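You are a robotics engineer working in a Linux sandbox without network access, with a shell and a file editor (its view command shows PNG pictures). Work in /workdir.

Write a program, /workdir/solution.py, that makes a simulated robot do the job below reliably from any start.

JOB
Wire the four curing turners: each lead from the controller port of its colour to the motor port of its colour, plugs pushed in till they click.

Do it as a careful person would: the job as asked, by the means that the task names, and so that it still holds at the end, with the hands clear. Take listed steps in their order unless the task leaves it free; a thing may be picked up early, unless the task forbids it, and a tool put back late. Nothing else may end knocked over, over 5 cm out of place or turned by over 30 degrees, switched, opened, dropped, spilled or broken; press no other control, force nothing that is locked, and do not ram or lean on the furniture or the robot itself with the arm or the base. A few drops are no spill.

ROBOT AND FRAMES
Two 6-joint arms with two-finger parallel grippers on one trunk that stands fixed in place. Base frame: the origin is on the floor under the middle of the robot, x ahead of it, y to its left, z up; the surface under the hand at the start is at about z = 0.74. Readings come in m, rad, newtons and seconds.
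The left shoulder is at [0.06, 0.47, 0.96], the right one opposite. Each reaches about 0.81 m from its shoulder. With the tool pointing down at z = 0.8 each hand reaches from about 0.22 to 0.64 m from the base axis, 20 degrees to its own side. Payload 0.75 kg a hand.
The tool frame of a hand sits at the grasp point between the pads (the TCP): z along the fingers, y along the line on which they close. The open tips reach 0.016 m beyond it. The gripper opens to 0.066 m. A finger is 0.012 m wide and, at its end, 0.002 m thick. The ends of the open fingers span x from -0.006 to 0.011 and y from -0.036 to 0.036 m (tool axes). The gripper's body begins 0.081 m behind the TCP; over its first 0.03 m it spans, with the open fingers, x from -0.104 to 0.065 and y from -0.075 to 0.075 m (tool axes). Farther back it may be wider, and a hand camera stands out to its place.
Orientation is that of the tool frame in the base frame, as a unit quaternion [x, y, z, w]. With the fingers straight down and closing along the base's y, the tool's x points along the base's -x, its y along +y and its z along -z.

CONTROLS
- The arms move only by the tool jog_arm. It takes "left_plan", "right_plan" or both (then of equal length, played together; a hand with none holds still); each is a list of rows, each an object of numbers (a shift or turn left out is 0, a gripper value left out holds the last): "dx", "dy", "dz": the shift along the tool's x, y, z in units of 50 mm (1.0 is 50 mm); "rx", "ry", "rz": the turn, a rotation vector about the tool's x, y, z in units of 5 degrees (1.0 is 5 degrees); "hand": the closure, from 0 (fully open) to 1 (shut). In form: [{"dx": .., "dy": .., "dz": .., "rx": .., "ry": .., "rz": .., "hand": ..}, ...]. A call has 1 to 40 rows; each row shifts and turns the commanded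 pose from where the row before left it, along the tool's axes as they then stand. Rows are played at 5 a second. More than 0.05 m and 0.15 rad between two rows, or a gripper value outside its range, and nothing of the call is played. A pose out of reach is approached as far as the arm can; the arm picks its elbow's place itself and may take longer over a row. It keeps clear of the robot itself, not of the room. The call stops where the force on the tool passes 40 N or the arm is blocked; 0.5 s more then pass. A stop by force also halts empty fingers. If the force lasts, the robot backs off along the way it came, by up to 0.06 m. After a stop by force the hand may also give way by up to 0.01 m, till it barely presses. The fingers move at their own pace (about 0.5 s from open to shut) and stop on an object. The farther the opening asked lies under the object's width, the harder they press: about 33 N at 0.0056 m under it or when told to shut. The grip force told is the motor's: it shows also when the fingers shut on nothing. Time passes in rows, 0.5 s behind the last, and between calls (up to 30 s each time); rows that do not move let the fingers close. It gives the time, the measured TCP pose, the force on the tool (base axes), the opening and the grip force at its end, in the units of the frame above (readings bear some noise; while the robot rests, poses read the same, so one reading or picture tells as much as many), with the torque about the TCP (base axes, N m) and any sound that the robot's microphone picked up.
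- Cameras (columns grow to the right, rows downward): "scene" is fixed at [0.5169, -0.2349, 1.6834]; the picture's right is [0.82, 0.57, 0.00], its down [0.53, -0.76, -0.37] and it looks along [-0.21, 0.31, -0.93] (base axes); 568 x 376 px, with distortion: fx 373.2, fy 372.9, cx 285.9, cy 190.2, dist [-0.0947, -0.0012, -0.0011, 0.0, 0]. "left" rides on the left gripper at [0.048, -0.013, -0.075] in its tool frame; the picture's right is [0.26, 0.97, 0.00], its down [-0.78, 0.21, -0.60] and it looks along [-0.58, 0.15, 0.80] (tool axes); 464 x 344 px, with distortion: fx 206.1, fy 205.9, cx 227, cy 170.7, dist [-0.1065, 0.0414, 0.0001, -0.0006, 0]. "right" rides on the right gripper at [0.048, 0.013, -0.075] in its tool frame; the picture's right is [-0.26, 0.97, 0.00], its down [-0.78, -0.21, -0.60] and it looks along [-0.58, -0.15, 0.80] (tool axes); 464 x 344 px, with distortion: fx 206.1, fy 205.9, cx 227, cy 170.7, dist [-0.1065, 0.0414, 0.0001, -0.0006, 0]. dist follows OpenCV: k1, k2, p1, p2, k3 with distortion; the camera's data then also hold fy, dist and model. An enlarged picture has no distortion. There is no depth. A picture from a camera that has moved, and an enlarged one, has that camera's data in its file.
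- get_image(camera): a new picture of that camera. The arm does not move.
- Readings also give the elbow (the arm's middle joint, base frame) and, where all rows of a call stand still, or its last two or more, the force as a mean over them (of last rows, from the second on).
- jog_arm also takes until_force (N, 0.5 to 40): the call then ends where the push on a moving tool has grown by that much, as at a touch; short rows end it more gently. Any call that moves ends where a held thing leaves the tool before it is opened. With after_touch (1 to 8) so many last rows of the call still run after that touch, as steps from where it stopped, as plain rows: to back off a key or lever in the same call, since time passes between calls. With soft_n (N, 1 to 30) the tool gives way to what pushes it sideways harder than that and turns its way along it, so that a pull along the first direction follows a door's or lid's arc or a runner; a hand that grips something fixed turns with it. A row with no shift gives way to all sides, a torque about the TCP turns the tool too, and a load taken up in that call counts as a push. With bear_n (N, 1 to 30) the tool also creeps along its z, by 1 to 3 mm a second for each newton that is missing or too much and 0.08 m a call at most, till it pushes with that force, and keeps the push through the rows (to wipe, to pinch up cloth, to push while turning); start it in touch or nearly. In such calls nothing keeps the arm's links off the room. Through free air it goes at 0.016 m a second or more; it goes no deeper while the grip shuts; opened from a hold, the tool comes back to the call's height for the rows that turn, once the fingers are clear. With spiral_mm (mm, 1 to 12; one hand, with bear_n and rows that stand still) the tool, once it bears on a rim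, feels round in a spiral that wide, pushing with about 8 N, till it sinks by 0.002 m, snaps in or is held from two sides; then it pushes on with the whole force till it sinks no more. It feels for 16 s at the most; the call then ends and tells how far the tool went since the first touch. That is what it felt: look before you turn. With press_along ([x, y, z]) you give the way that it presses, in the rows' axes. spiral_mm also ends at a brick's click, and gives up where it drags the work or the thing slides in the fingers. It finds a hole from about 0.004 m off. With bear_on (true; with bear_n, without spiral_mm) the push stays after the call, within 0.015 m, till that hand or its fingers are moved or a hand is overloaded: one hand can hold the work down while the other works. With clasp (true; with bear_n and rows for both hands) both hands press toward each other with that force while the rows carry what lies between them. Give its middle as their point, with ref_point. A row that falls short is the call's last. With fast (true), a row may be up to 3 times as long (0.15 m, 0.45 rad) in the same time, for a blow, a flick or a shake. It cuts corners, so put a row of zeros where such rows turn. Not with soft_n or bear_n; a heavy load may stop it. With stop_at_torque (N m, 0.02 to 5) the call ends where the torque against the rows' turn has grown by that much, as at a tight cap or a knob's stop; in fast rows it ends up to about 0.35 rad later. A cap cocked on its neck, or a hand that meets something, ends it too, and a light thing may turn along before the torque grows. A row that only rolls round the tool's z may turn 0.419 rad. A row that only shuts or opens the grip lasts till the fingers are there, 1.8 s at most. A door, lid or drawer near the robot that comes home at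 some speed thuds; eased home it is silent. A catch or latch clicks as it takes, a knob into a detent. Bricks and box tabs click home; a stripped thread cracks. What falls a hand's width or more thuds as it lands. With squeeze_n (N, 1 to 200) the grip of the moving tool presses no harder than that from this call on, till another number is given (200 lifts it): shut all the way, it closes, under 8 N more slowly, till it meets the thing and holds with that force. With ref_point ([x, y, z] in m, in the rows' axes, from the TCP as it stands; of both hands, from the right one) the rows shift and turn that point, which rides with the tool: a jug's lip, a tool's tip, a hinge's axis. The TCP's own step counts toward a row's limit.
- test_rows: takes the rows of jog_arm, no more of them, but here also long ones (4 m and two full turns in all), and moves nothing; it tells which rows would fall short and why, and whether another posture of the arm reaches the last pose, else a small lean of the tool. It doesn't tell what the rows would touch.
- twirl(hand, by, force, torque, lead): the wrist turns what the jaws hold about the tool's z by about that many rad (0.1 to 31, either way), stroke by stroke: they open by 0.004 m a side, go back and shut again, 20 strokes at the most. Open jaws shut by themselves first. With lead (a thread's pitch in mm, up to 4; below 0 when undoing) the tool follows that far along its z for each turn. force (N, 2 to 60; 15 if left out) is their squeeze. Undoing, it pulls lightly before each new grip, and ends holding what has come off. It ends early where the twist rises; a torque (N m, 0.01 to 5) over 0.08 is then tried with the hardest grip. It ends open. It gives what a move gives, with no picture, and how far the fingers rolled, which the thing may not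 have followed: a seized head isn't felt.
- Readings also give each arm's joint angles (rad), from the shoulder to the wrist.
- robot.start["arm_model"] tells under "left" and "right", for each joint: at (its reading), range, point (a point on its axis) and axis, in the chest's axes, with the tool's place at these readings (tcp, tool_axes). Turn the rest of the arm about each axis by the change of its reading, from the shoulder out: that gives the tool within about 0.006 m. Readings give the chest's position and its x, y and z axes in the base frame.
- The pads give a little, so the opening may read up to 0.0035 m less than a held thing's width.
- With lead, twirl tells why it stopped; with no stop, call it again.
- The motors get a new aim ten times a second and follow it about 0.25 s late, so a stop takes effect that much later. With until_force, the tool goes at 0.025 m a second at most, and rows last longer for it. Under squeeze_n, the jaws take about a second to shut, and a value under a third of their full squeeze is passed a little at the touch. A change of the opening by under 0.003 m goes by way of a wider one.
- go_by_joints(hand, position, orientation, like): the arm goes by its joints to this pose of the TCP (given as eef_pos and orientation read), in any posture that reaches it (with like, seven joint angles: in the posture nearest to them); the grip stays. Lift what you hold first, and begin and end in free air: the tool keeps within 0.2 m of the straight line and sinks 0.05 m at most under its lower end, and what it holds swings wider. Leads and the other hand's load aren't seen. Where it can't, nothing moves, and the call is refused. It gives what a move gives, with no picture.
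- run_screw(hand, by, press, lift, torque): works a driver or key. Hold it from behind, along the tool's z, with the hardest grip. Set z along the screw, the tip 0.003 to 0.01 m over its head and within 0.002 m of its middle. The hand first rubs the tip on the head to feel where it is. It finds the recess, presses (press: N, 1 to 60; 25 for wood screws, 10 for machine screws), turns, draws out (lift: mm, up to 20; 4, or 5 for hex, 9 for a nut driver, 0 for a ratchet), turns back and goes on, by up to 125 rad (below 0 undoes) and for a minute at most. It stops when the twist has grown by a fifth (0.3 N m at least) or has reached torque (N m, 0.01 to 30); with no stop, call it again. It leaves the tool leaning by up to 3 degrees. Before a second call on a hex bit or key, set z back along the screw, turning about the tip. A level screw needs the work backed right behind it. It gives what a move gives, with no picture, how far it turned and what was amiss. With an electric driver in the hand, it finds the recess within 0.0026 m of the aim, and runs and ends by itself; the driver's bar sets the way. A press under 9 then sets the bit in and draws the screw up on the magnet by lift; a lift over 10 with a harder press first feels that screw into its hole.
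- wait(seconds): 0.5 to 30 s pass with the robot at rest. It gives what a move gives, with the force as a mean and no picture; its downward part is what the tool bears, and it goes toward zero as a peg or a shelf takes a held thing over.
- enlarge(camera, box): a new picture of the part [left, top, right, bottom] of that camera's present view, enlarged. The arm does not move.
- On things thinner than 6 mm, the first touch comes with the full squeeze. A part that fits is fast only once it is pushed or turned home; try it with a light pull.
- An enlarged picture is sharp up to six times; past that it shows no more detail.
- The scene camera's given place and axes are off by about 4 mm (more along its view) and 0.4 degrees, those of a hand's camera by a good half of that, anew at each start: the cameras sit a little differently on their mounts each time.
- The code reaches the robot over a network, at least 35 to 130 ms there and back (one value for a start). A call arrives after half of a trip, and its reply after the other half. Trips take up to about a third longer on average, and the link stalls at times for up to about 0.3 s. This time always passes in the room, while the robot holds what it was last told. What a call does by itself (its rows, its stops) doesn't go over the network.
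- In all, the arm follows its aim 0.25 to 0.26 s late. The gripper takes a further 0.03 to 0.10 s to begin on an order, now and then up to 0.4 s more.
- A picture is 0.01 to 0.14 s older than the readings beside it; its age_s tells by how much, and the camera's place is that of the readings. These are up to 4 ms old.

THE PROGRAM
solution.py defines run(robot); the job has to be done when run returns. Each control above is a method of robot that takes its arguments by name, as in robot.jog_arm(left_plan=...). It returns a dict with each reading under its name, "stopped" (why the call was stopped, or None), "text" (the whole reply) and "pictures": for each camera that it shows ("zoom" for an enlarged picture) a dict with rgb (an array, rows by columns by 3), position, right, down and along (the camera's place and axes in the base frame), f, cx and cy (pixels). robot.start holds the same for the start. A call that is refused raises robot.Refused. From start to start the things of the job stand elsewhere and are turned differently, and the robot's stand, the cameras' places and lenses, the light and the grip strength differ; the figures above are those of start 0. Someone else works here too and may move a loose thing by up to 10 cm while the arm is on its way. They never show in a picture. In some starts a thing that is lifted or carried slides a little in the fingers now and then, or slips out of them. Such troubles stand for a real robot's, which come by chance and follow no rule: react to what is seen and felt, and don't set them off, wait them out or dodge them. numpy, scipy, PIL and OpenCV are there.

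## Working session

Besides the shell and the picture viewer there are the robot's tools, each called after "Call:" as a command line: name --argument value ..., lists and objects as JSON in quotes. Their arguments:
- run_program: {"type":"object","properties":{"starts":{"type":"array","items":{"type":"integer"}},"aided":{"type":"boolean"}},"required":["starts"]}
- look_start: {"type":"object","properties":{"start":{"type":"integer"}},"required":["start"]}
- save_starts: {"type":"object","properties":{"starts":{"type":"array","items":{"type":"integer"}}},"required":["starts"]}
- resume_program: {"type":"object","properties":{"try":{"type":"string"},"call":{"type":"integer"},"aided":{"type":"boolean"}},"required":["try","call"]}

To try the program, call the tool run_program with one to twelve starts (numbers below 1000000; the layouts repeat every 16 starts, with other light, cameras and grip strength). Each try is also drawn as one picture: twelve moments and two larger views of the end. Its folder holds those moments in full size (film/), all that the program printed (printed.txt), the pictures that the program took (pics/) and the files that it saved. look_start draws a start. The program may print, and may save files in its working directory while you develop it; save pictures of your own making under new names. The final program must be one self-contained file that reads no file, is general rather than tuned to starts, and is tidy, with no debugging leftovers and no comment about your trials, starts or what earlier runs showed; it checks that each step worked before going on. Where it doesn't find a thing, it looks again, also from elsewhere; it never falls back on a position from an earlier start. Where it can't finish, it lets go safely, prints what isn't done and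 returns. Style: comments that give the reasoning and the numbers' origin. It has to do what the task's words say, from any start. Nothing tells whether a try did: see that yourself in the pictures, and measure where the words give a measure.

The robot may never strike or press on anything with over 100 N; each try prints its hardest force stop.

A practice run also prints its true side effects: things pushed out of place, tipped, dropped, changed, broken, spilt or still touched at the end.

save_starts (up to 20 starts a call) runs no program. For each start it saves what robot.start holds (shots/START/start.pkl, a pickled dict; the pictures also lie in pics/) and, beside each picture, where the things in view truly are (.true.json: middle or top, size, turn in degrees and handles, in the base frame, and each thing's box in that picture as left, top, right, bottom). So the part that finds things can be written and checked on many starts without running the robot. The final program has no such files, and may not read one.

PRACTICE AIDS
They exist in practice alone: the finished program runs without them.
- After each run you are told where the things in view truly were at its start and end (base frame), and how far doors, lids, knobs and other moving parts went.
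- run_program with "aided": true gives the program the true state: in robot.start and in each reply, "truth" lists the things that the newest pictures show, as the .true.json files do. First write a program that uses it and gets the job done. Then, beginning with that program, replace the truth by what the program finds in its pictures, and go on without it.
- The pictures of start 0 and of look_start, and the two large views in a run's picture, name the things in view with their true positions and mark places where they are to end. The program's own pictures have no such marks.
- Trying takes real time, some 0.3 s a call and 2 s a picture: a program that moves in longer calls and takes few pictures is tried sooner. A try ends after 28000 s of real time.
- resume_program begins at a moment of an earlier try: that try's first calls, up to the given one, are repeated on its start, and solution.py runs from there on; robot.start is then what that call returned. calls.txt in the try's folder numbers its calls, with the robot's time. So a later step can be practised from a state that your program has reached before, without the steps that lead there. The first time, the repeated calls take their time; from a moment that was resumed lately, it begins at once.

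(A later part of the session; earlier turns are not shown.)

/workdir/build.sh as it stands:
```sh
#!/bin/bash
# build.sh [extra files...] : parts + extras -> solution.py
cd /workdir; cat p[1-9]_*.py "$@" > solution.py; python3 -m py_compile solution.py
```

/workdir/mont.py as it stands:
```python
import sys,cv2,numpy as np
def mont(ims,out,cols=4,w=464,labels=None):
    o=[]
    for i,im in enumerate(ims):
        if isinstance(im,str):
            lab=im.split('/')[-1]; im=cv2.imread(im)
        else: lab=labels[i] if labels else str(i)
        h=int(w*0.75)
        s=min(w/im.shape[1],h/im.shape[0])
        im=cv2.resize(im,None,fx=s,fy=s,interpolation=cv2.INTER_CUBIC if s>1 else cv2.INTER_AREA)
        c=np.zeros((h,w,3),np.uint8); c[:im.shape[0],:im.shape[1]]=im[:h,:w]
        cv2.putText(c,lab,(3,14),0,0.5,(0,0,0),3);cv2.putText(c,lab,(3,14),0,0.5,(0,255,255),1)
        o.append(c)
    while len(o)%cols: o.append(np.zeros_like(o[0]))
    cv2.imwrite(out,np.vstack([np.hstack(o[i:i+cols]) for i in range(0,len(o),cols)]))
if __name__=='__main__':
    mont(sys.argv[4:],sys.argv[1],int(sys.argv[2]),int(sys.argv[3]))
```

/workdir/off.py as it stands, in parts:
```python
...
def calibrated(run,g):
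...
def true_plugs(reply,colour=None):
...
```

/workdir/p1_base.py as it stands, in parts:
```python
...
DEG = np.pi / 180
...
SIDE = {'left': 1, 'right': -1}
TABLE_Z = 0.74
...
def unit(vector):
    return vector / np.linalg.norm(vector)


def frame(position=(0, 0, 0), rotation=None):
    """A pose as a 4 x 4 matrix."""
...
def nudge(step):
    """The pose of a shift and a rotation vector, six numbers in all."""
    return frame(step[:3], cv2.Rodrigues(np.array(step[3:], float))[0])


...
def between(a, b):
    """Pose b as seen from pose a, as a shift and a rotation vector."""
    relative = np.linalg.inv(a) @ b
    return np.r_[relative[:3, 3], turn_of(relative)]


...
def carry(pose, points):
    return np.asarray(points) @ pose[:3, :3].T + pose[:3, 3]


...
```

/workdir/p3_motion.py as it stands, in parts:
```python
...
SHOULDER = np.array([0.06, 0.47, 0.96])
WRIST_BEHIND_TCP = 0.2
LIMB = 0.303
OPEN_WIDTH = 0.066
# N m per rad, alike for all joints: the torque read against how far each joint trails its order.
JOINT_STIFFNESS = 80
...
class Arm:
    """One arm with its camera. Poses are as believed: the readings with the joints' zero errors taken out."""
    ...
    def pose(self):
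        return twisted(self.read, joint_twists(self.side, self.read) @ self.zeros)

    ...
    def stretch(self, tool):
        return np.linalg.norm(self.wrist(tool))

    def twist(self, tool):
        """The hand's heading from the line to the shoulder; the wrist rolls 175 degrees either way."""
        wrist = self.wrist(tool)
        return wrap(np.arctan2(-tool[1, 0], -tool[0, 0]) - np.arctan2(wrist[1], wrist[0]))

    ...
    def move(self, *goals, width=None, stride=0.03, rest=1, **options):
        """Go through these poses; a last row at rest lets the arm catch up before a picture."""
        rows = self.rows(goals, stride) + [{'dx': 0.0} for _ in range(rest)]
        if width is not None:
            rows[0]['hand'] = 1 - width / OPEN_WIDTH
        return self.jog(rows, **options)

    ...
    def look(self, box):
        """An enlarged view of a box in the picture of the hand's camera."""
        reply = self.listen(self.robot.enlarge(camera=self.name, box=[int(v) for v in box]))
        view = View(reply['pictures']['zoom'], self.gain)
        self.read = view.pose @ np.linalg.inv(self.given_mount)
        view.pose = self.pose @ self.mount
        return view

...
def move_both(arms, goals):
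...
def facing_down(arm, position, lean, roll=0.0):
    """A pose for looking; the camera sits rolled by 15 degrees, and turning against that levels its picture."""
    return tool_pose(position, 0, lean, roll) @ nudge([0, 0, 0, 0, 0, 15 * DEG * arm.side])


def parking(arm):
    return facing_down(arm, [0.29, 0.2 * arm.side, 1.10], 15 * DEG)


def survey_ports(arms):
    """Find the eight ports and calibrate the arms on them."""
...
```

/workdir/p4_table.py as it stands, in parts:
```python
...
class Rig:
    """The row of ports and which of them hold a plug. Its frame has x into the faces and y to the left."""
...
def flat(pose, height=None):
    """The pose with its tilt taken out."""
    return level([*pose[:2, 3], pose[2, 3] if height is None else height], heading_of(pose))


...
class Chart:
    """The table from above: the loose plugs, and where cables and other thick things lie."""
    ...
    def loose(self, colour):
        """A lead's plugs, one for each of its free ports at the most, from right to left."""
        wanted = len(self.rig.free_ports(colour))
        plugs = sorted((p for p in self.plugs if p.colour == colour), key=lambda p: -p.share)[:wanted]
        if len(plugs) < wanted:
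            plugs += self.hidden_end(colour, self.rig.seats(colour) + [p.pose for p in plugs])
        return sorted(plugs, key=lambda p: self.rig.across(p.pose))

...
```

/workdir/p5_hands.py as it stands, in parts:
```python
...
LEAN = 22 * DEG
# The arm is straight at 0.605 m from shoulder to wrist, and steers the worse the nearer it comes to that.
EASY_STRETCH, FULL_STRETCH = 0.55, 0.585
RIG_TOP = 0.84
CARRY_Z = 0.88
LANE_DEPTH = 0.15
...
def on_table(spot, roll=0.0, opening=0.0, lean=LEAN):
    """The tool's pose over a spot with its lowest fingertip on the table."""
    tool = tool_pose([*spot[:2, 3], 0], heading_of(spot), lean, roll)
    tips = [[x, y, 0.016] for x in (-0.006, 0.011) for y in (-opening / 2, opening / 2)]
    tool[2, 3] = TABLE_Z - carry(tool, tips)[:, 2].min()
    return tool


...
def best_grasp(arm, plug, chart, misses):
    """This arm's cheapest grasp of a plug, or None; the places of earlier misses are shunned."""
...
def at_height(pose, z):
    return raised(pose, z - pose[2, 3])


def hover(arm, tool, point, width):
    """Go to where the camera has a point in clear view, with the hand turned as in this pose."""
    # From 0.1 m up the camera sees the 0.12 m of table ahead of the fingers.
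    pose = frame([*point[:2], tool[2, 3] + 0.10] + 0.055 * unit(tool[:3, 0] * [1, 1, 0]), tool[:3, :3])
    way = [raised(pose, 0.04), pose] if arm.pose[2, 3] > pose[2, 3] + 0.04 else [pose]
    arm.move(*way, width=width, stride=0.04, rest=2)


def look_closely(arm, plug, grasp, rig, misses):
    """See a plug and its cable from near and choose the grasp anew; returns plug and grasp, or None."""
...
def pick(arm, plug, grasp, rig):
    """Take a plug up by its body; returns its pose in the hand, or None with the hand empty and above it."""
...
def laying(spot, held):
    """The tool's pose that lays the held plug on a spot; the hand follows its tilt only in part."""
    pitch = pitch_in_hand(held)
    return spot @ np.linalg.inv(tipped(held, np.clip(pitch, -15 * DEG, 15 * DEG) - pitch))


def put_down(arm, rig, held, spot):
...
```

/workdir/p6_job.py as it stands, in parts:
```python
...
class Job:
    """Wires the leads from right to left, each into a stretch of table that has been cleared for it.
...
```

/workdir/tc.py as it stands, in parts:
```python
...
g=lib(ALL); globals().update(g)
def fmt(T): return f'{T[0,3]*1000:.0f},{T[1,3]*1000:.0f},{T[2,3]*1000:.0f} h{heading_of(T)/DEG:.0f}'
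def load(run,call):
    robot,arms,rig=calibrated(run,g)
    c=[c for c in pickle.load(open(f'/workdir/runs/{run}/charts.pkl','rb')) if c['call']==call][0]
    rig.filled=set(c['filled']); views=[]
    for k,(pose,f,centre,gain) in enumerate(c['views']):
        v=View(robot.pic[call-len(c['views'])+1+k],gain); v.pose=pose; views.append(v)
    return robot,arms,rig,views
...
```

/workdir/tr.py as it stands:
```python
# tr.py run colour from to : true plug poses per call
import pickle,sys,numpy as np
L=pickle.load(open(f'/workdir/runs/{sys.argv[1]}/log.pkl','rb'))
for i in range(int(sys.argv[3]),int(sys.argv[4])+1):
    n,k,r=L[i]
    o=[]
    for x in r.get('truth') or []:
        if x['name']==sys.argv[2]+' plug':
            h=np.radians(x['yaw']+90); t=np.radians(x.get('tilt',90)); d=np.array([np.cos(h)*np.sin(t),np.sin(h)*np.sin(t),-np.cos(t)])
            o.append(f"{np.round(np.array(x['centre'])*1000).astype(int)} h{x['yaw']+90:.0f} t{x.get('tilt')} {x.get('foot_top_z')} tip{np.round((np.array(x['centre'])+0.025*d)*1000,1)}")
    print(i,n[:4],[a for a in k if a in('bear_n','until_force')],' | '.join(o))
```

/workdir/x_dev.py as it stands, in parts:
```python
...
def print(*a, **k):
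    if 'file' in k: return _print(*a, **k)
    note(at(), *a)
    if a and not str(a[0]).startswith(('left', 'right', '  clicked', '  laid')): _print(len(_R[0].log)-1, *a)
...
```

View /workdir/v/c.png

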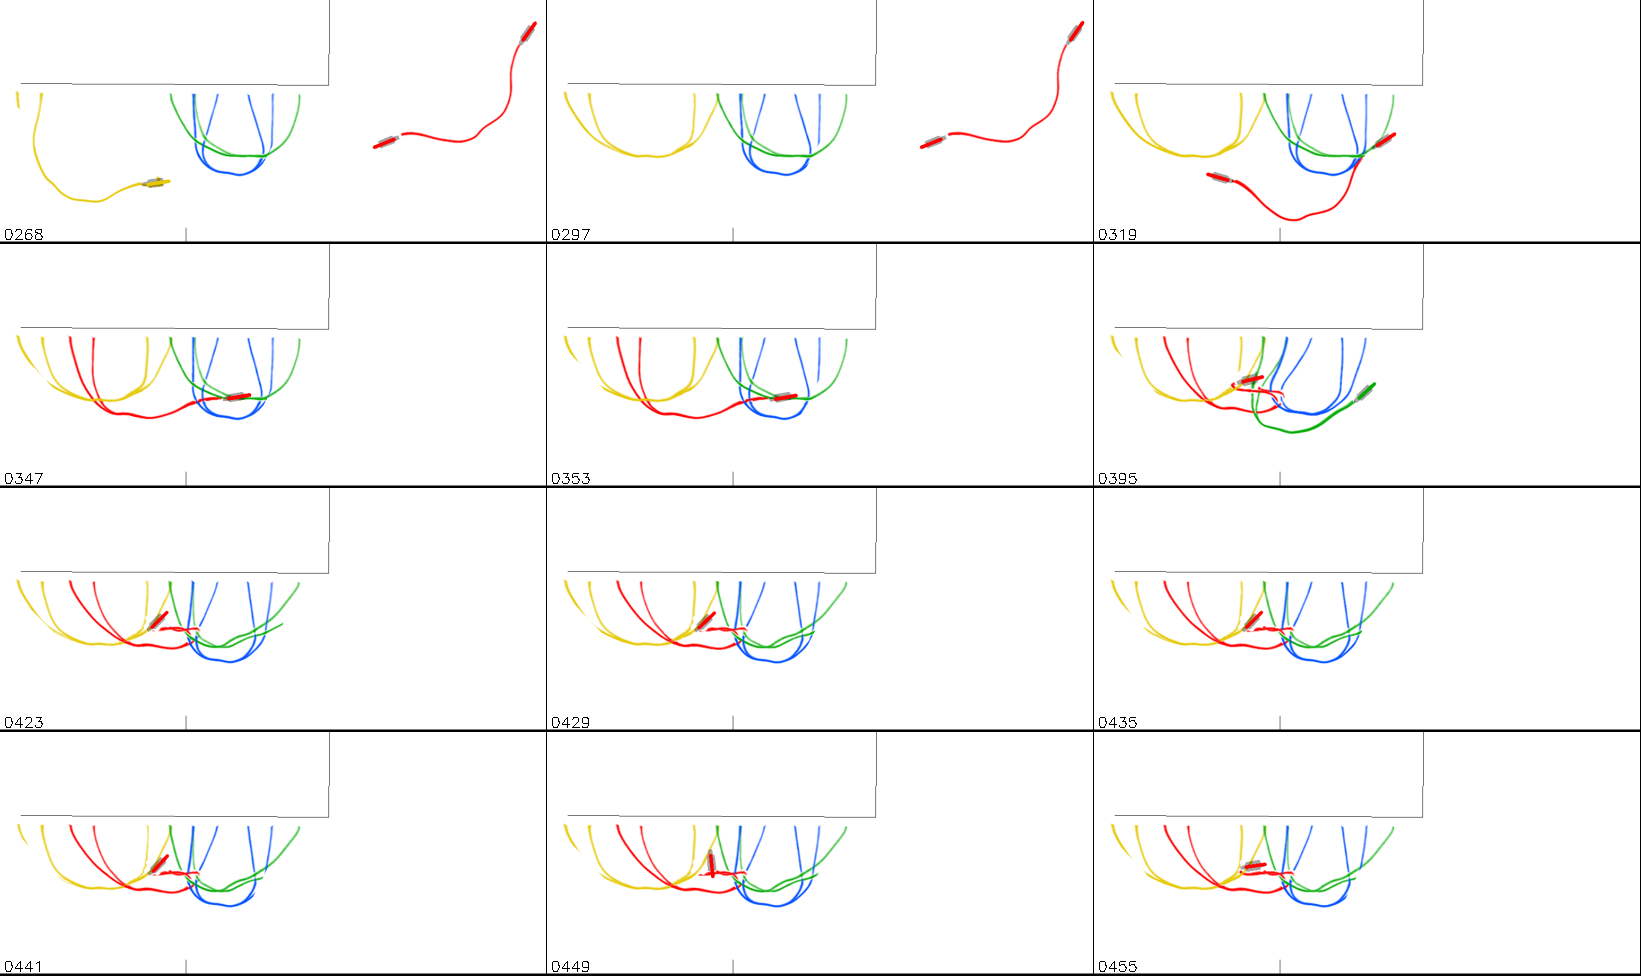

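```bash
cd /workdir && cat > mv.py <<'E'
# mv.py cols width run:pN ... : montage across runs -> v/a.png
import sys,glob
from mont import mont
o=[]
for a in sys.argv[3:]:
    run,n=a.split(':')
    fs=sorted(glob.glob(f'/workdir/runs/{run}/pics/*_zoom.png'),key=lambda f:int(f.split('/')[-1].split('_')[0])); o.append(fs[int(n)-1])
mont(o,'/workdir/v/a.png',int(sys.argv[1]),int(sys.argv[2]))
E
python3 mv.py 4 400 015_start6:42 015_start11:26 015_start11:86 015_start3:26 015_start13:26 015_start13:30 015_start1:102 015_start1:107 015_start1:108 015_start1:127 015_start4:61 015_start1:109; for a in "6 green 126 128" "11 blue 69 71" "11 green 301 303" "3 blue 71 73" "13 yellow 69 71"; do python3 tr.py 015_start$a | cut -c1-170; done
```

```text
126 jog_ ['until_force'] [374 166 747] h12 t90 [0.74, 0.755] tip[398.5 171.2 747. ] | [388 103 748] h9 t90 [0.74, 0.756] tip[412.7 106.9 748. ]
127 jog_ ['until_force'] [374 166 747] h12 t90 [0.74, 0.755] tip[398.5 171.2 747. ] | [388 104 748] h10 t90 [0.74, 0.755] tip[412.6 108.3 748. ]
128 jog_ ['until_force'] [374 166 747] h12 t90 [0.74, 0.755] tip[398.5 171.2 747. ] | [388 103 748] h10 t90 [0.74, 0.756] tip[412.6 107.3 748. ]
69 jog_ ['until_force'] [419 134 747] h30 t90 [0.74, 0.755] tip[440.7 146.5 747. ] | [452  77 747] h29 t90 [0.74, 0.755] tip[473.9  89.1 747. ]
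70 jog_ ['until_force'] [419 134 747] h30 t90 [0.74, 0.755] tip[440.7 146.5 747. ] | [452  77 747] h29 t90 [0.74, 0.755] tip[473.9  89.1 747. ]
71 jog_ ['until_force'] [419 134 747] h30 t90 [0.74, 0.755] tip[440.7 146.5 747. ] | [452  77 747] h29 t90 [0.74, 0.755] tip[473.9  89.1 747. ]
301 jog_ ['until_force'] [406  66 747] h65 t90 [0.74, 0.755] tip[416.6  88.7 747. ] | [ 505 -170  780] h0 t91 [0.771, 0.788] tip[ 530.  -170.   780.4]
302 jog_ ['until_force'] [406  66 747] h66 t90 [0.74, 0.755] tip[416.2  88.8 747. ] | [ 505 -170  780] h0 t91 [0.771, 0.788] tip[ 530.  -170.   780.4]
303 jog_ ['until_force'] [406  66 747] h66 t90 [0.74, 0.755] tip[416.2  88.8 747. ] | [ 505 -170  780] h0 t91 [0.771, 0.788] tip[ 530.  -170.   780.4]
71 jog_ ['until_force'] [435  38 747] h-31 t90 [0.74, 0.755] tip[456.4  25.1 747. ] | [399 -13 747] h-35 t90 [0.74, 0.755] tip[419.5 -27.3 747. ]
72 jog_ ['until_force'] [435  38 747] h-31 t90 [0.74, 0.755] tip[456.4  25.1 747. ] | [399 -13 747] h-35 t90 [0.74, 0.755] tip[419.5 -27.3 747. ]
73 jog_ ['until_force'] [435  38 747] h-31 t90 [0.74, 0.755] tip[456.4  25.1 747. ] | [399 -13 747] h-35 t90 [0.74, 0.755] tip[419.5 -27.3 747. ]
69 jog_ ['until_force'] [466 107 747] h-18 t90 [0.74, 0.755] tip[489.8  99.3 747. ] | [384  15 747] h-33 t90 [0.74, 0.755] tip[405.    1.4 747. ]
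70 jog_ ['until_force'] [466 107 747] h-17 t90 [0.74, 0.755] tip[489.9  99.7 747. ] | [384  15 748] h-33 t90 [0.74, 0.756] tip[405.    1.4 748. ]
71 jog_ ['until_force'] [466 107 747] h-17 t90 [0.74, 0.755] tip[489.9  99.7 747. ] | [385  16 747] h-33 t90 [0.74, 0.755] tip[406.    2.4 747. ]
```

View /workdir/v/a.png

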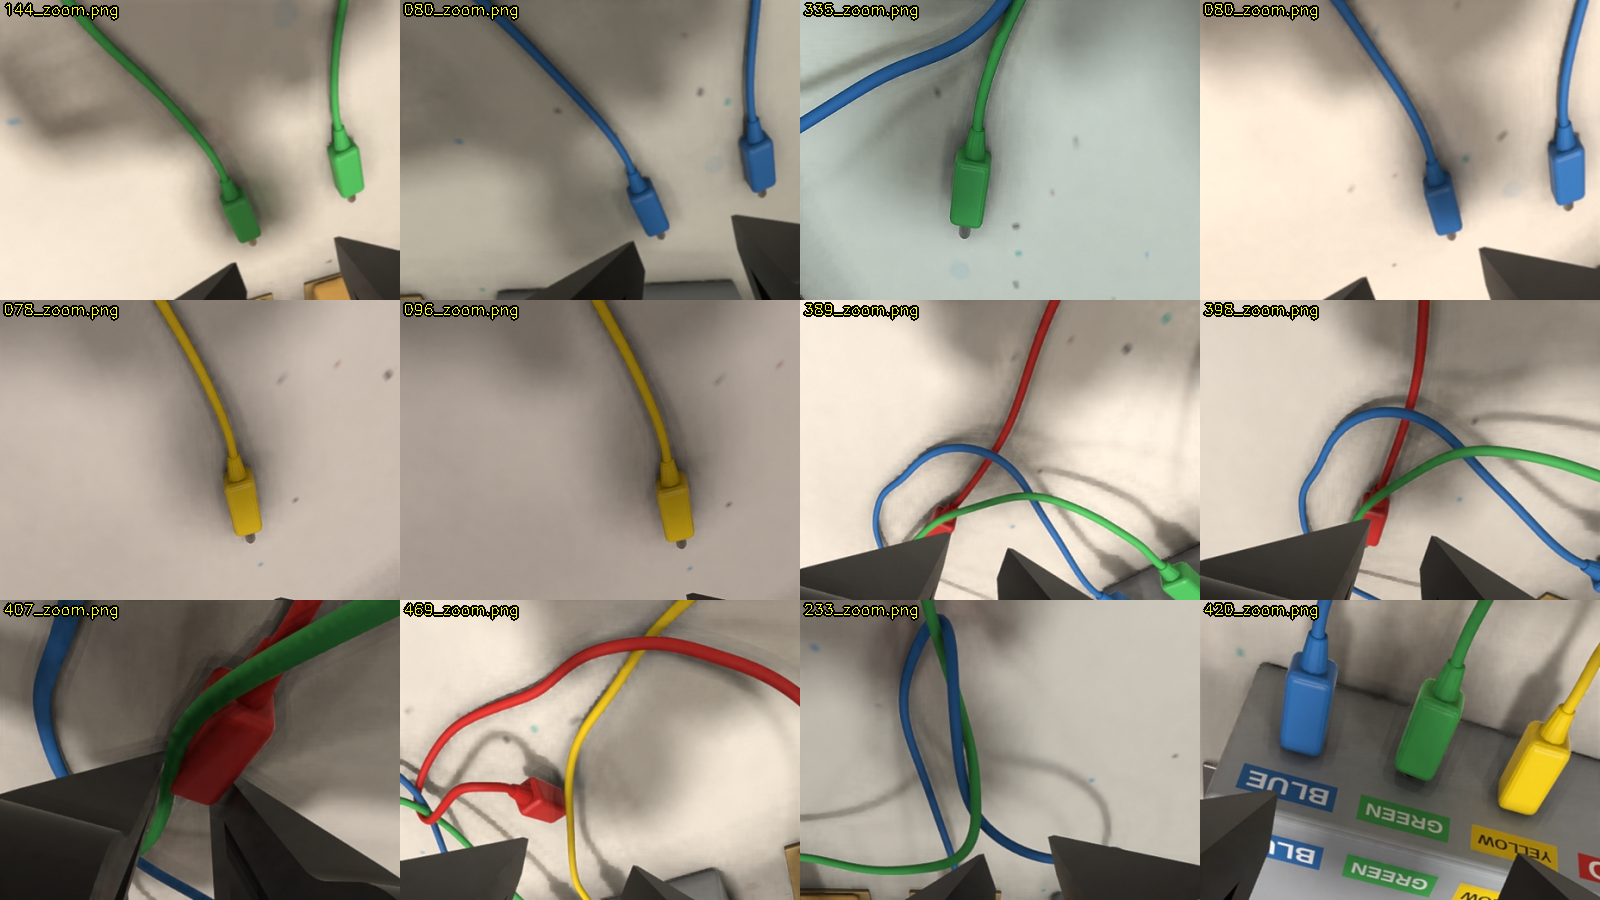

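```bash
cd /workdir && cat > /tmp/lp.py <<'E'
import sys; sys.path.insert(0,'/workdir')
from tc import *
import tc
_f=g['fit_plug']
def f(view,colour,pose,prior,spread,hidden=None):
    r=_f(view,colour,pose,prior,spread,hidden); print('    fit',fmt(prior),'->',fmt(r[0]),'tilt',(between(flat(r[0]),r[0])[3:5]/DEG).round(0),round(r[1],2)); return r
g['fit_plug']=f
for a in sys.argv[1:]:
    run,call=a.split(':'); call=int(call)
    robot,arms,rig,views=load(run,call)
    print(a,[ (c,(p*1000).round()) for c,p,d in true_plugs(robot.log[call][2]) if np.linalg.norm(p-views[0].pose[:3,3])<.3], 'cam',fmt(views[0].pose))
    Chart(views,rig)
E
python3 /tmp/lp.py 015_start11:297 015_start11:311 015_start13:79 015_start13:64; grep -h "grasp planned" runs/015_*/notes.txt | grep -v None | awk '{split($(NF-1),a,","); print a[3]}' | sort -n | uniq -c | tr '\n' ';'; echo; grep -h "feel_down" runs/015_*/notes.txt | awk '{printf "%d\n",$5+100.5}' | sort -n | uniq -c | awk '{printf "%d:%d ",$2-100,$1}'; echo; grep -H inspect runs/015_*/notes.txt | awk '{print $8}' | sort -n | uniq -c | tr '\n' ';'
```

```text
015_start11:297 [('green', array([406.,  66., 747.])), ('green', array([ 505., -170.,  780.])), ('blue', array([505.,  15., 780.])), ('blue', array([505., -80., 780.]))] cam 348,-56,965 h165
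    fit 410,62,747 h60 -> 408,58,754 h65 tilt [-2. -2.] 1.0
    fit 411,64,747 h60 -> 408,58,754 h65 tilt [-2. -2.] 1.0
015_start11:311 [('green', array([406.,  66., 747.])), ('green', array([ 505., -170.,  780.])), ('blue', array([505.,  15., 780.])), ('blue', array([505., -80., 780.]))] cam 347,-55,971 h164
    fit 414,60,747 h60 -> 413,58,752 h67 tilt [ 3. -3.] 0.87
    fit 414,60,747 h-120 -> 413,58,750 h-114 tilt [-4.  2.] 0.67
    fit 413,58,751 h60 -> 410,53,761 h66 tilt [-3.  2.] 1.0
    fit 414,62,747 h60 -> 413,58,752 h66 tilt [ 3. -3.] 0.84
    fit 413,59,747 h-105 -> 413,58,750 h-113 tilt [-4.  1.] 0.69
    fit 413,60,751 h60 -> 410,53,761 h66 tilt [-3.  2.] 1.0
015_start13:79 [('blue', array([423., 228., 747.])), ('blue', array([419., 160., 748.])), ('yellow', array([466., 107., 747.])), ('yellow', array([385.,  15., 747.]))] cam 277,95,959 h44
    fit 410,19,747 h-30 -> 408,19,751 h-32 tilt [-3. -2.] 0.8
    fit 409,19,747 h150 -> 407,20,749 h148 tilt [ 2. -0.] 0.55
    fit 407,20,751 h-30 -> 401,23,761 h-33 tilt [3. 1.] 1.0
    fit 411,17,747 h-30 -> 408,19,750 h-32 tilt [-3. -2.] 0.74
    fit 411,17,747 h150 -> 409,19,749 h147 tilt [3. 1.] 0.59
    fit 409,19,751 h-30 -> 401,23,761 h-33 tilt [3. 1.] 1.0
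015_start13:64 [('blue', array([423., 228., 747.])), ('blue', array([419., 160., 748.])), ('yellow', array([466., 107., 747.])), ('yellow', array([384.,  15., 747.]))] cam 275,94,962 h44
    fit 397,11,747 h-30 -> 396,12,749 h-33 tilt [1. 0.] 1.0
      1 744;      4 745;     20 746;     53 747;     62 748;     31 749;     19 750;      6 751;      1 753;      2 754;      2 755;      1 760;      2 761;
-4:34 -3:24 -2:33 -1:53 0:48 1:47 2:26 3:19 4:11 5:5 6:4 7:2 8:1 9:1 11:4 12:1 13:3 
      1 -0.3;      2 -0.2;      8 -0.1;      7 -0.0;      6 0.0;      1 inf;     19 0.1;     19 0.2;     10 0.3;      8 0.4;      4 0.5;      3 0.6;      1 0.7;      1 0.8;      3 0.9;      3 1.0;      1 1.3;      1 1.7;      1 1.9;      1 2.0;      1 2.3;      1 3.0;      1 3.4;
```

```bash
cd /workdir && cat > /tmp/q.py <<'E'
import sys; sys.path.insert(0,'/workdir')
from tc import *
np.set_printoptions(suppress=True,linewidth=220,precision=3)
for run,hand,calls in (('015_start13','right',(63,64,78,79)),('015_start11','left',(296,297,310,311))):
    robot,arms,rig=calibrated(run,g)
    for i in calls:
        n,k,r=robot.log[i]
        if n=='enlarge':
            p=r['pictures']['zoom']; print(i,k,{a:np.round(b,4) for a,b in p.items() if a in('position','along','right','f','cx','cy','age_s')},robot.pic[i]['rgb'].shape)
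        else: print(i,len(k[hand+'_plan']),r[hand+'_eef_pos'],r[hand+'_orientation'],r[hand+'_joint angles'],r[hand+'_force'],r['stopped'],[l for l in r['text'].split('\n') if 'reach' in l or 'short' in l])
E
python3 /tmp/q.py
```

```text
63 16 [0.3198, 0.0453, 0.904] [0.252, 0.957, -0.055, 0.131] [1.197, 1.122, 0.0, 0.25, -0.284, 1.841, 1.644] [-1.7, -5.8, 1.4] None ['right hand out of reach, approached as far as the arm can: row 12 (row 12: the arm is stretched; short by 0.008 m and 0.017 rad)']
64 {'camera': 'right', 'box': [163, 0, 274, 121]} {'position': array([0.269, 0.091, 0.965]), 'right': array([0.693, 0.72 , 0.038]), 'along': array([ 0.59 , -0.535, -0.605]), 'f': np.float64(543.3), 'cx': np.float64(255.5), 'cy': np.float64(479.9), 'age_s': np.float64(0.031)} (348, 464, 3)
78 16 [0.3223, 0.0476, 0.9021] [0.256, 0.956, -0.047, 0.134] [1.196, 1.105, 0.0, 0.291, -0.284, 1.801, 1.662] [-4.2, -9.0, -0.1] None ['right hand out of reach, approached as far as the arm can: row 12 (row 12: the arm is stretched; short by 0.005 m and 0.017 rad)']
79 {'camera': 'right', 'box': [156, 0, 270, 123]} {'position': array([0.271, 0.093, 0.961]), 'right': array([0.699, 0.714, 0.051]), 'along': array([ 0.59 , -0.534, -0.605]), 'f': np.float64(534.2), 'cx': np.float64(270.5), 'cy': np.float64(472.4), 'age_s': np.float64(0.042)} (348, 464, 3)
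296 15 [0.3708, 0.0086, 0.9126] [-0.493, 0.852, 0.085, 0.156] [1.086, 1.105, 0.0, 0.271, -0.326, 1.937, 2.042] [-3.3, 5.9, -0.1] None ['left hand out of reach, approached as far as the arm can: row 11 (row 11: the arm is stretched; short by 0.019 m and 0.07 rad)']
297 {'camera': 'left', 'box': [171, 0, 288, 111]} {'position': array([ 0.346, -0.059,  0.966]), 'right': array([-0.957,  0.274, -0.1  ]), 'along': array([ 0.282,  0.785, -0.552]), 'f': np.float64(588.5), 'cx': np.float64(223.9), 'cy': np.float64(520.1), 'age_s': np.float64(0.041)} (348, 464, 3)
310 15 [0.3709, 0.0069, 0.9213] [-0.491, 0.854, 0.075, 0.154] [1.086, 1.063, 0.0, 0.321, -0.321, 1.906, 2.044] [-5.5, 10.1, -0.3] None ['left hand out of reach, approached as far as the arm can: row 11 (row 11: the arm is stretched; short by 0.021 m and 0.07 rad)']
311 {'camera': 'left', 'box': [177, 0, 289, 110]} {'position': array([ 0.345, -0.059,  0.972]), 'right': array([-0.954,  0.281, -0.104]), 'along': array([ 0.289,  0.777, -0.559]), 'f': np.float64(593.3), 'cx': np.float64(213.1), 'cy': np.float64(524.3), 'age_s': np.float64(0.026)} (348, 464, 3)
```

```bash
cd /workdir && cat > oor.py <<'E'
# oor.py RUNPREFIX : calls that ran out of reach or were otherwise remarked on
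import pickle,sys,glob,re
for d in sorted(glob.glob(f'/workdir/runs/{sys.argv[1]}*')):
    L=pickle.load(open(d+'/log.pkl','rb')); o=[]
    for i,(n,k,r) in enumerate(L):
        for l in r.get('text','').split('\n'):
            if 'out of reach' in l or 'itself' in l or 'limit' in l and '40 N' not in l:
                h=l.split()[0]; m=re.search(r'short by (\S+) m and (\S+)',l)
                why=re.search(r'\(row \d+: ([^;)]*)',l)
                o.append(f"{i}{h[0]} z{r.get(h+'_eef_pos',[0,0,0])[2]:.2f} {why.group(1)[:22] if why and 'stretched' not in l else ''}{m.groups() if m else l[:60]}")
    print(d.split('_')[-1],len(o),'; '.join(o[:7]))
E
python3 oor.py 015; grep -H inspect runs/015_*/notes.txt | awk '$8>0.95' | cut -c10-; for a in "15 blue 1317 1325" ; do python3 tr.py 015_start$a | cut -c1-170; done
```

```text
start1 0 
start10 0 
start11 6 274l z0.91 ('0.029', '0.122'); 296l z0.91 ('0.019', '0.07'); 310l z0.92 ('0.021', '0.07'); 325l z0.92 ('0.018', '0.07'); 340l z0.91 ('0.012', '0.035'); 426r z0.90 ('0.006', '0.0')
start12 0 
start13 4 63r z0.90 ('0.008', '0.017'); 78r z0.90 ('0.005', '0.017'); 240l z0.95 joint 5 at its end (1 ('0.003', '0.017'); 263l z0.94 ('0.008', '0.035')
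start14 0 
start15 0 
start2 2 92l z0.85 joint 2 at its end (1 ('0.009', '0.0'); 209l z0.91 ('0.016', '0.07')
start3 0 
start4 0 
start6 1 262r z0.90 ('0.011', '0.035')
start8 0 
start1/notes.txt:    [378 p109] inspect left ('green', 'controller') 3.0 label 1.00 plug 1.00
start1/notes.txt:    [387 p113] inspect right ('green', 'motor') inf label 1.00 plug 0.00
start1/notes.txt:    [547 p172] inspect left ('green', 'controller') 2.3 label 1.00 plug 0.96
start14/notes.txt:    [351 p102] inspect left ('yellow', 'controller') 2.0 label 1.00 plug 1.00
start15/notes.txt:    [1305 p325] inspect left ('yellow', 'controller') 1.0 label 1.00 plug 0.93
start15/notes.txt:    [1318 p331] inspect right ('blue', 'controller') 3.4 label 1.00 plug 1.00
start15/notes.txt:    [1564 p396] inspect left ('yellow', 'controller') 1.0 label 1.00 plug 0.93
start2/notes.txt:    [422 p123] inspect right ('blue', 'motor') 1.9 label 1.00 plug 0.97
start3/notes.txt:    [402 p117] inspect right ('blue', 'motor') 1.0 label 1.00 plug 0.97
start6/notes.txt:    [345 p101] inspect left ('red', 'motor') 1.3 label 0.91 plug 0.99
start8/notes.txt:    [406 p119] inspect right ('blue', 'controller') 1.7 label 1.00 plug 1.00
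1317 jog_ [] [502 -36 779] h4 t93 [0.768, 0.79] tip[526.9 -34.3 780.3] | [ 505 -130  780] h0 t90 [0.772, 0.788] tip[ 530. -130.  780.]
1318 enla [] [502 -36 779] h4 t93 [0.768, 0.79] tip[526.9 -34.3 780.3] | [ 505 -130  780] h0 t90 [0.772, 0.788] tip[ 530. -130.  780.]
1319 jog_ [] [502 -36 779] h4 t93 [0.768, 0.79] tip[526.9 -34.3 780.3] | [ 505 -130  780] h0 t90 [0.772, 0.788] tip[ 530. -130.  780.]
1320 jog_ [] [502 -36 779] h4 t93 [0.768, 0.79] tip[526.9 -34.3 780.3] | [ 505 -130  780] h0 t90 [0.772, 0.788] tip[ 530. -130.  780.]
1321 jog_ [] [502 -36 778] h3 t94 [0.767, 0.79] tip[526.9 -34.7 779.7] | [ 505 -130  780] h0 t90 [0.772, 0.788] tip[ 530. -130.  780.]
1322 jog_ [] [502 -35 778] h2 t96 [0.765, 0.79] tip[526.8 -34.1 780.6] | [ 505 -130  780] h0 t90 [0.772, 0.788] tip[ 530. -130.  780.]
1323 jog_ ['bear_n'] [503 -34 775] h-2 t103 [0.761, 0.789] tip[527.3 -34.9 780.6] | [ 505 -130  780] h0 t90 [0.772, 0.788] tip[ 530. -130.  780.]
1324 jog_ [] [503 -34 774] h0 t105 [0.76, 0.789] tip[527.1 -34.  780.5] | [ 505 -130  780] h0 t90 [0.772, 0.788] tip[ 530. -130.  780.]
1325 jog_ [] [439 -36 852] h0 t80 [0.84, 0.865] tip[463.6 -36.  847.7] | [ 505 -130  780] h0 t90 [0.772, 0.788] tip[ 530. -130.  780.]
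```

```bash
cd /workdir && cat > /tmp/seat.py <<'E'
import pickle,sys,numpy as np,glob
# history of every seated plug's place: printed when it changes
for run in sys.argv[1:]:
    L=pickle.load(open(f'/workdir/runs/{run}/log.pkl','rb')); last={}
    fx=max(x['centre'][0] for x in L[-1][2]['truth'] if x['name'].endswith('plug') and abs(x['centre'][2]-.78)<.003)
    for i,(n,k,r) in enumerate(L):
        for x in r.get('truth') or []:
            c=np.array(x['centre'])
            if x['name'].endswith('plug') and abs(c[2]-.78)<.004 and c[0]>fx-.0045:
                key=(x['name'][0],round(c[1]/0.02)); last.setdefault(key,[]); v=(round((c[0]-fx)*1000),round(c[2]*1000-780),x['tilt']-90)
                if not last[key] or last[key][-1][1]!=v: last[key].append((i,v,'S' if 'snap' in r['text'] else ''))
    for k,v in last.items():
        if v[-1][1][0]<0 or len(v)>3: print(run[9:],k,' '.join(f'{i}{s}:{a}' for i,a,s in v[-7:]))
E
python3 /tmp/seat.py 015_start14 015_start2 015_start8 015_start6 015_start3 015_start1 015_start12; python3 - <<'E'
import pickle
L=pickle.load(open('/workdir/runs/015_start14/log.pkl','rb'))
print(L[-1][2]['truth'][:3])
E
```

```text
14 ('y', 0) 269S:(-1, -2, 6) 270:(-1, -2, 4) 334:(-1, -1, 4)
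14 ('r', 2) 346S:(-1, -1, 2)
2 ('b', -4) 125S:(-1, -2, 6) 126:(-1, -2, 5) 141:(-1, -2, 4) 142:(-1, -1, 4) 240:(-1, -1, 3)
2 ('g', -8) 202S:(-1, 1, -4) 203:(-1, 1, -2) 242:(-1, 1, -1) 246:(-1, 0, -1)
2 ('y', 16) 299S:(-1, -1, 2) 300:(-1, -1, 1) 321:(-1, 0, 1)
2 ('y', 5) 328S:(-1, 1, -3) 329:(-1, 1, -2) 403:(-1, 1, -1)
2 ('r', 7) 402S:(-1, -1, 2)
8 ('b', -2) 154S:(-1, -3, 7) 155:(-1, -2, 4) 225:(-1, -1, 4)
8 ('g', 0) 232S:(-1, -1, 2)
6 ('r', 4) 312S:(-1, -2, 5) 313:(-1, -1, 4) 329:(-1, -1, 3)
3 ('b', -9) 102S:(-1, 0, -1)
3 ('r', 6) 357S:(-1, -1, 3) 358:(-1, -1, 2)
1 ('g', -11) 183S:(0, 0, -1) 210:(0, 0, 0) 493:(-1, 0, 0)
1 ('g', 0) 490:(-3, 1, -2) 492:(-3, 1, -1) 506:(-3, 0, -1) 509:(-3, 1, -3) 512:(-3, 1, -2) 516:(-3, 1, -1) 531:(-3, 0, -1)
[{'name': 'green lead', 'centre': [0.414, -0.158, 0.764], 'corners': [[0.405, -0.074, 0.761], [0.4, -0.24, 0.761], [0.482, -0.27, 0.78], [0.482, -0.045, 0.78]], 'top_z': 0.78}, {'name': 'green plug', 'centre': [0.505, -0.045, 0.78], 'size': [0.015, 0.015, 0.05], 'yaw': -90.0, 'tilt': 90, 'foot_top_z': [0.771, 0.788]}, {'name': 'green plug', 'centre': [0.505, -0.27, 0.78], 'size': [0.015, 0.015, 0.05], 'yaw': -91.0, 'tilt': 90, 'foot_top_z': [0.772, 0.788]}]
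```

```bash
cd /workdir && python3 - <<'E'
import pickle
L=pickle.load(open('/workdir/runs/015_start14/log.pkl','rb'))
m=L[0][2]['arm_model']['right']
print([j['range'] for j in (m['joints'] if isinstance(m,dict) and 'joints' in m else m)] )
E
python3 - <<'E'
s=open('/workdir/p3_motion.py').read()
s=s.replace('''    def twist(self, tool):''','''    def within_reach(self, tool, pivot):
        """The pose, swung about a point toward the shoulder as far as it takes to reach it with ease."""
        axis = unit(np.cross(pivot - tool[:3, 3] + WRIST_BEHIND_TCP * tool[:3, 2], pivot - SHOULDER * [1, self.side, 1]))
        swing = frame(pivot) @ nudge([0, 0, 0, *axis * 2 * DEG]) @ frame(-pivot)
        while self.stretch(tool) > EASY_STRETCH and self.stretch(swing @ tool) < self.stretch(tool):
            tool = swing @ tool
        return tool

    def twist(self, tool):''')
s=s.replace('''OPEN_WIDTH = 0.066
''','''# The arm is straight at 0.605 m from shoulder to wrist, and steers the worse the nearer it comes to that.
EASY_STRETCH, FULL_STRETCH = 0.55, 0.585
OPEN_WIDTH = 0.066
''')
open('/workdir/p3_motion.py','w').write(s)
s=open('/workdir/p5_hands.py').read()
s=s.replace('''# The arm is straight at 0.605 m from shoulder to wrist, and steers the worse the nearer it comes to that.
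EASY_STRETCH, FULL_STRETCH = 0.55, 0.585
''','')
s=s.replace('''    arm.move(*way, width=width, stride=0.04, rest=2)''','''    arm.move(*(arm.within_reach(pose, point) for pose in way), width=width, stride=0.04, rest=2)''')
s=s.replace('''    tool[2, 3] = TABLE_Z - carry(tool, tips)[:, 2].min()
    return tool''','''    tool[2, 3] = TABLE_Z - carry(tool, tips)[:, 2].min()
    # Rolled, the fingertips would come down to one side of the spot.
    return frame(-spot[:3, 1] * (0.014 * tool[:3, 2] @ spot[:3, 1])) @ tool''')
open('/workdir/p5_hands.py','w').write(s)
E
cat > x_fly.py <<'E'


# ======== experiment: lift a whole lead
def run(robot):
    np.set_printoptions(suppress=True, linewidth=220)
    arms = {name: Arm(robot, name) for name in SIDE}
    move_both(arms, {name: parking(arm) for name, arm in arms.items()})
    rig = Rig(survey_ports(arms)); job = Job(arms, rig); job.look(20 * DEG, 0)
    plug, partner = job.chart.loose('blue')
    arm = min(arms.values(), key=lambda a: (g := best_grasp(a, plug, job.chart, [])) and g.cost or (0 if g else 99))
    other = arms['left' if arm.side < 0 else 'right']
    other.move(facing_down(other, [0.2, 0.45 * other.side, 1.15], 20 * DEG), stride=0.04, rest=0)
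    plug, grasp = look_closely(arm, plug, best_grasp(arm, plug, job.chart, []), rig, [])
    held = pick(arm, plug, grasp, rig)
    def tell(tag):
        r = robot.get_image(camera='scene'); T = arm.pose @ held
        b = sorted(((np.array(x['centre']), x['tilt']) for x in r['truth'] if x['name'] == 'blue plug'), key=lambda c: -c[0][2])
        print(tag, 'plug', (T[:3, 3] * 1000).round(), 'dir', T[:3, 0].round(2), 'true', *[f'{(c * 1000).round()} t{t}' for c, t in b],
              'G', *[f"{(np.array(x['centre']) * 1000).round().astype(int)}" for x in r['truth'] if x['name'] == 'green plug'] if tag in 'ae' else [])
    spot = rig.spot(0.17, -0.10, -40 * DEG); goal = laying(spot, held)
    def aloft(point, z):
        pose = frame([*point[:2], z], goal[:3, :3]); return arm.within_reach(pose, pose[:3, 3])
    tell('a')
    arm.move(aloft(partner.pose[:3, 3] - [0.03, 0, 0], 1.17), stride=0.02, rest=0); tell('b')
    land = rig.spot(0.17, 0.10)[:3, 3] if arm.side > 0 else rig.spot(0.17, 0.0)[:3, 3]
    arm.move(aloft(land, 1.17), stride=0.02, rest=0); tell('c'); robot.wait(seconds=0.5); tell('c2')
    arm.move(aloft(land, 1.09), stride=0.02, rest=0); tell('d')
    arm.move(aloft(0.45 * land + 0.55 * goal[:3, 3], 1.02), at_height(goal, CARRY_Z), stride=0.02, rest=0); tell('d2')
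    put_down(arm, rig, held, spot); tell('e')
E
./build.sh x_fly.py
```

```text
Traceback (most recent call last):
  File "<stdin>", line 4, in <module>
TypeError: string indices must be integers, not 'str'
```

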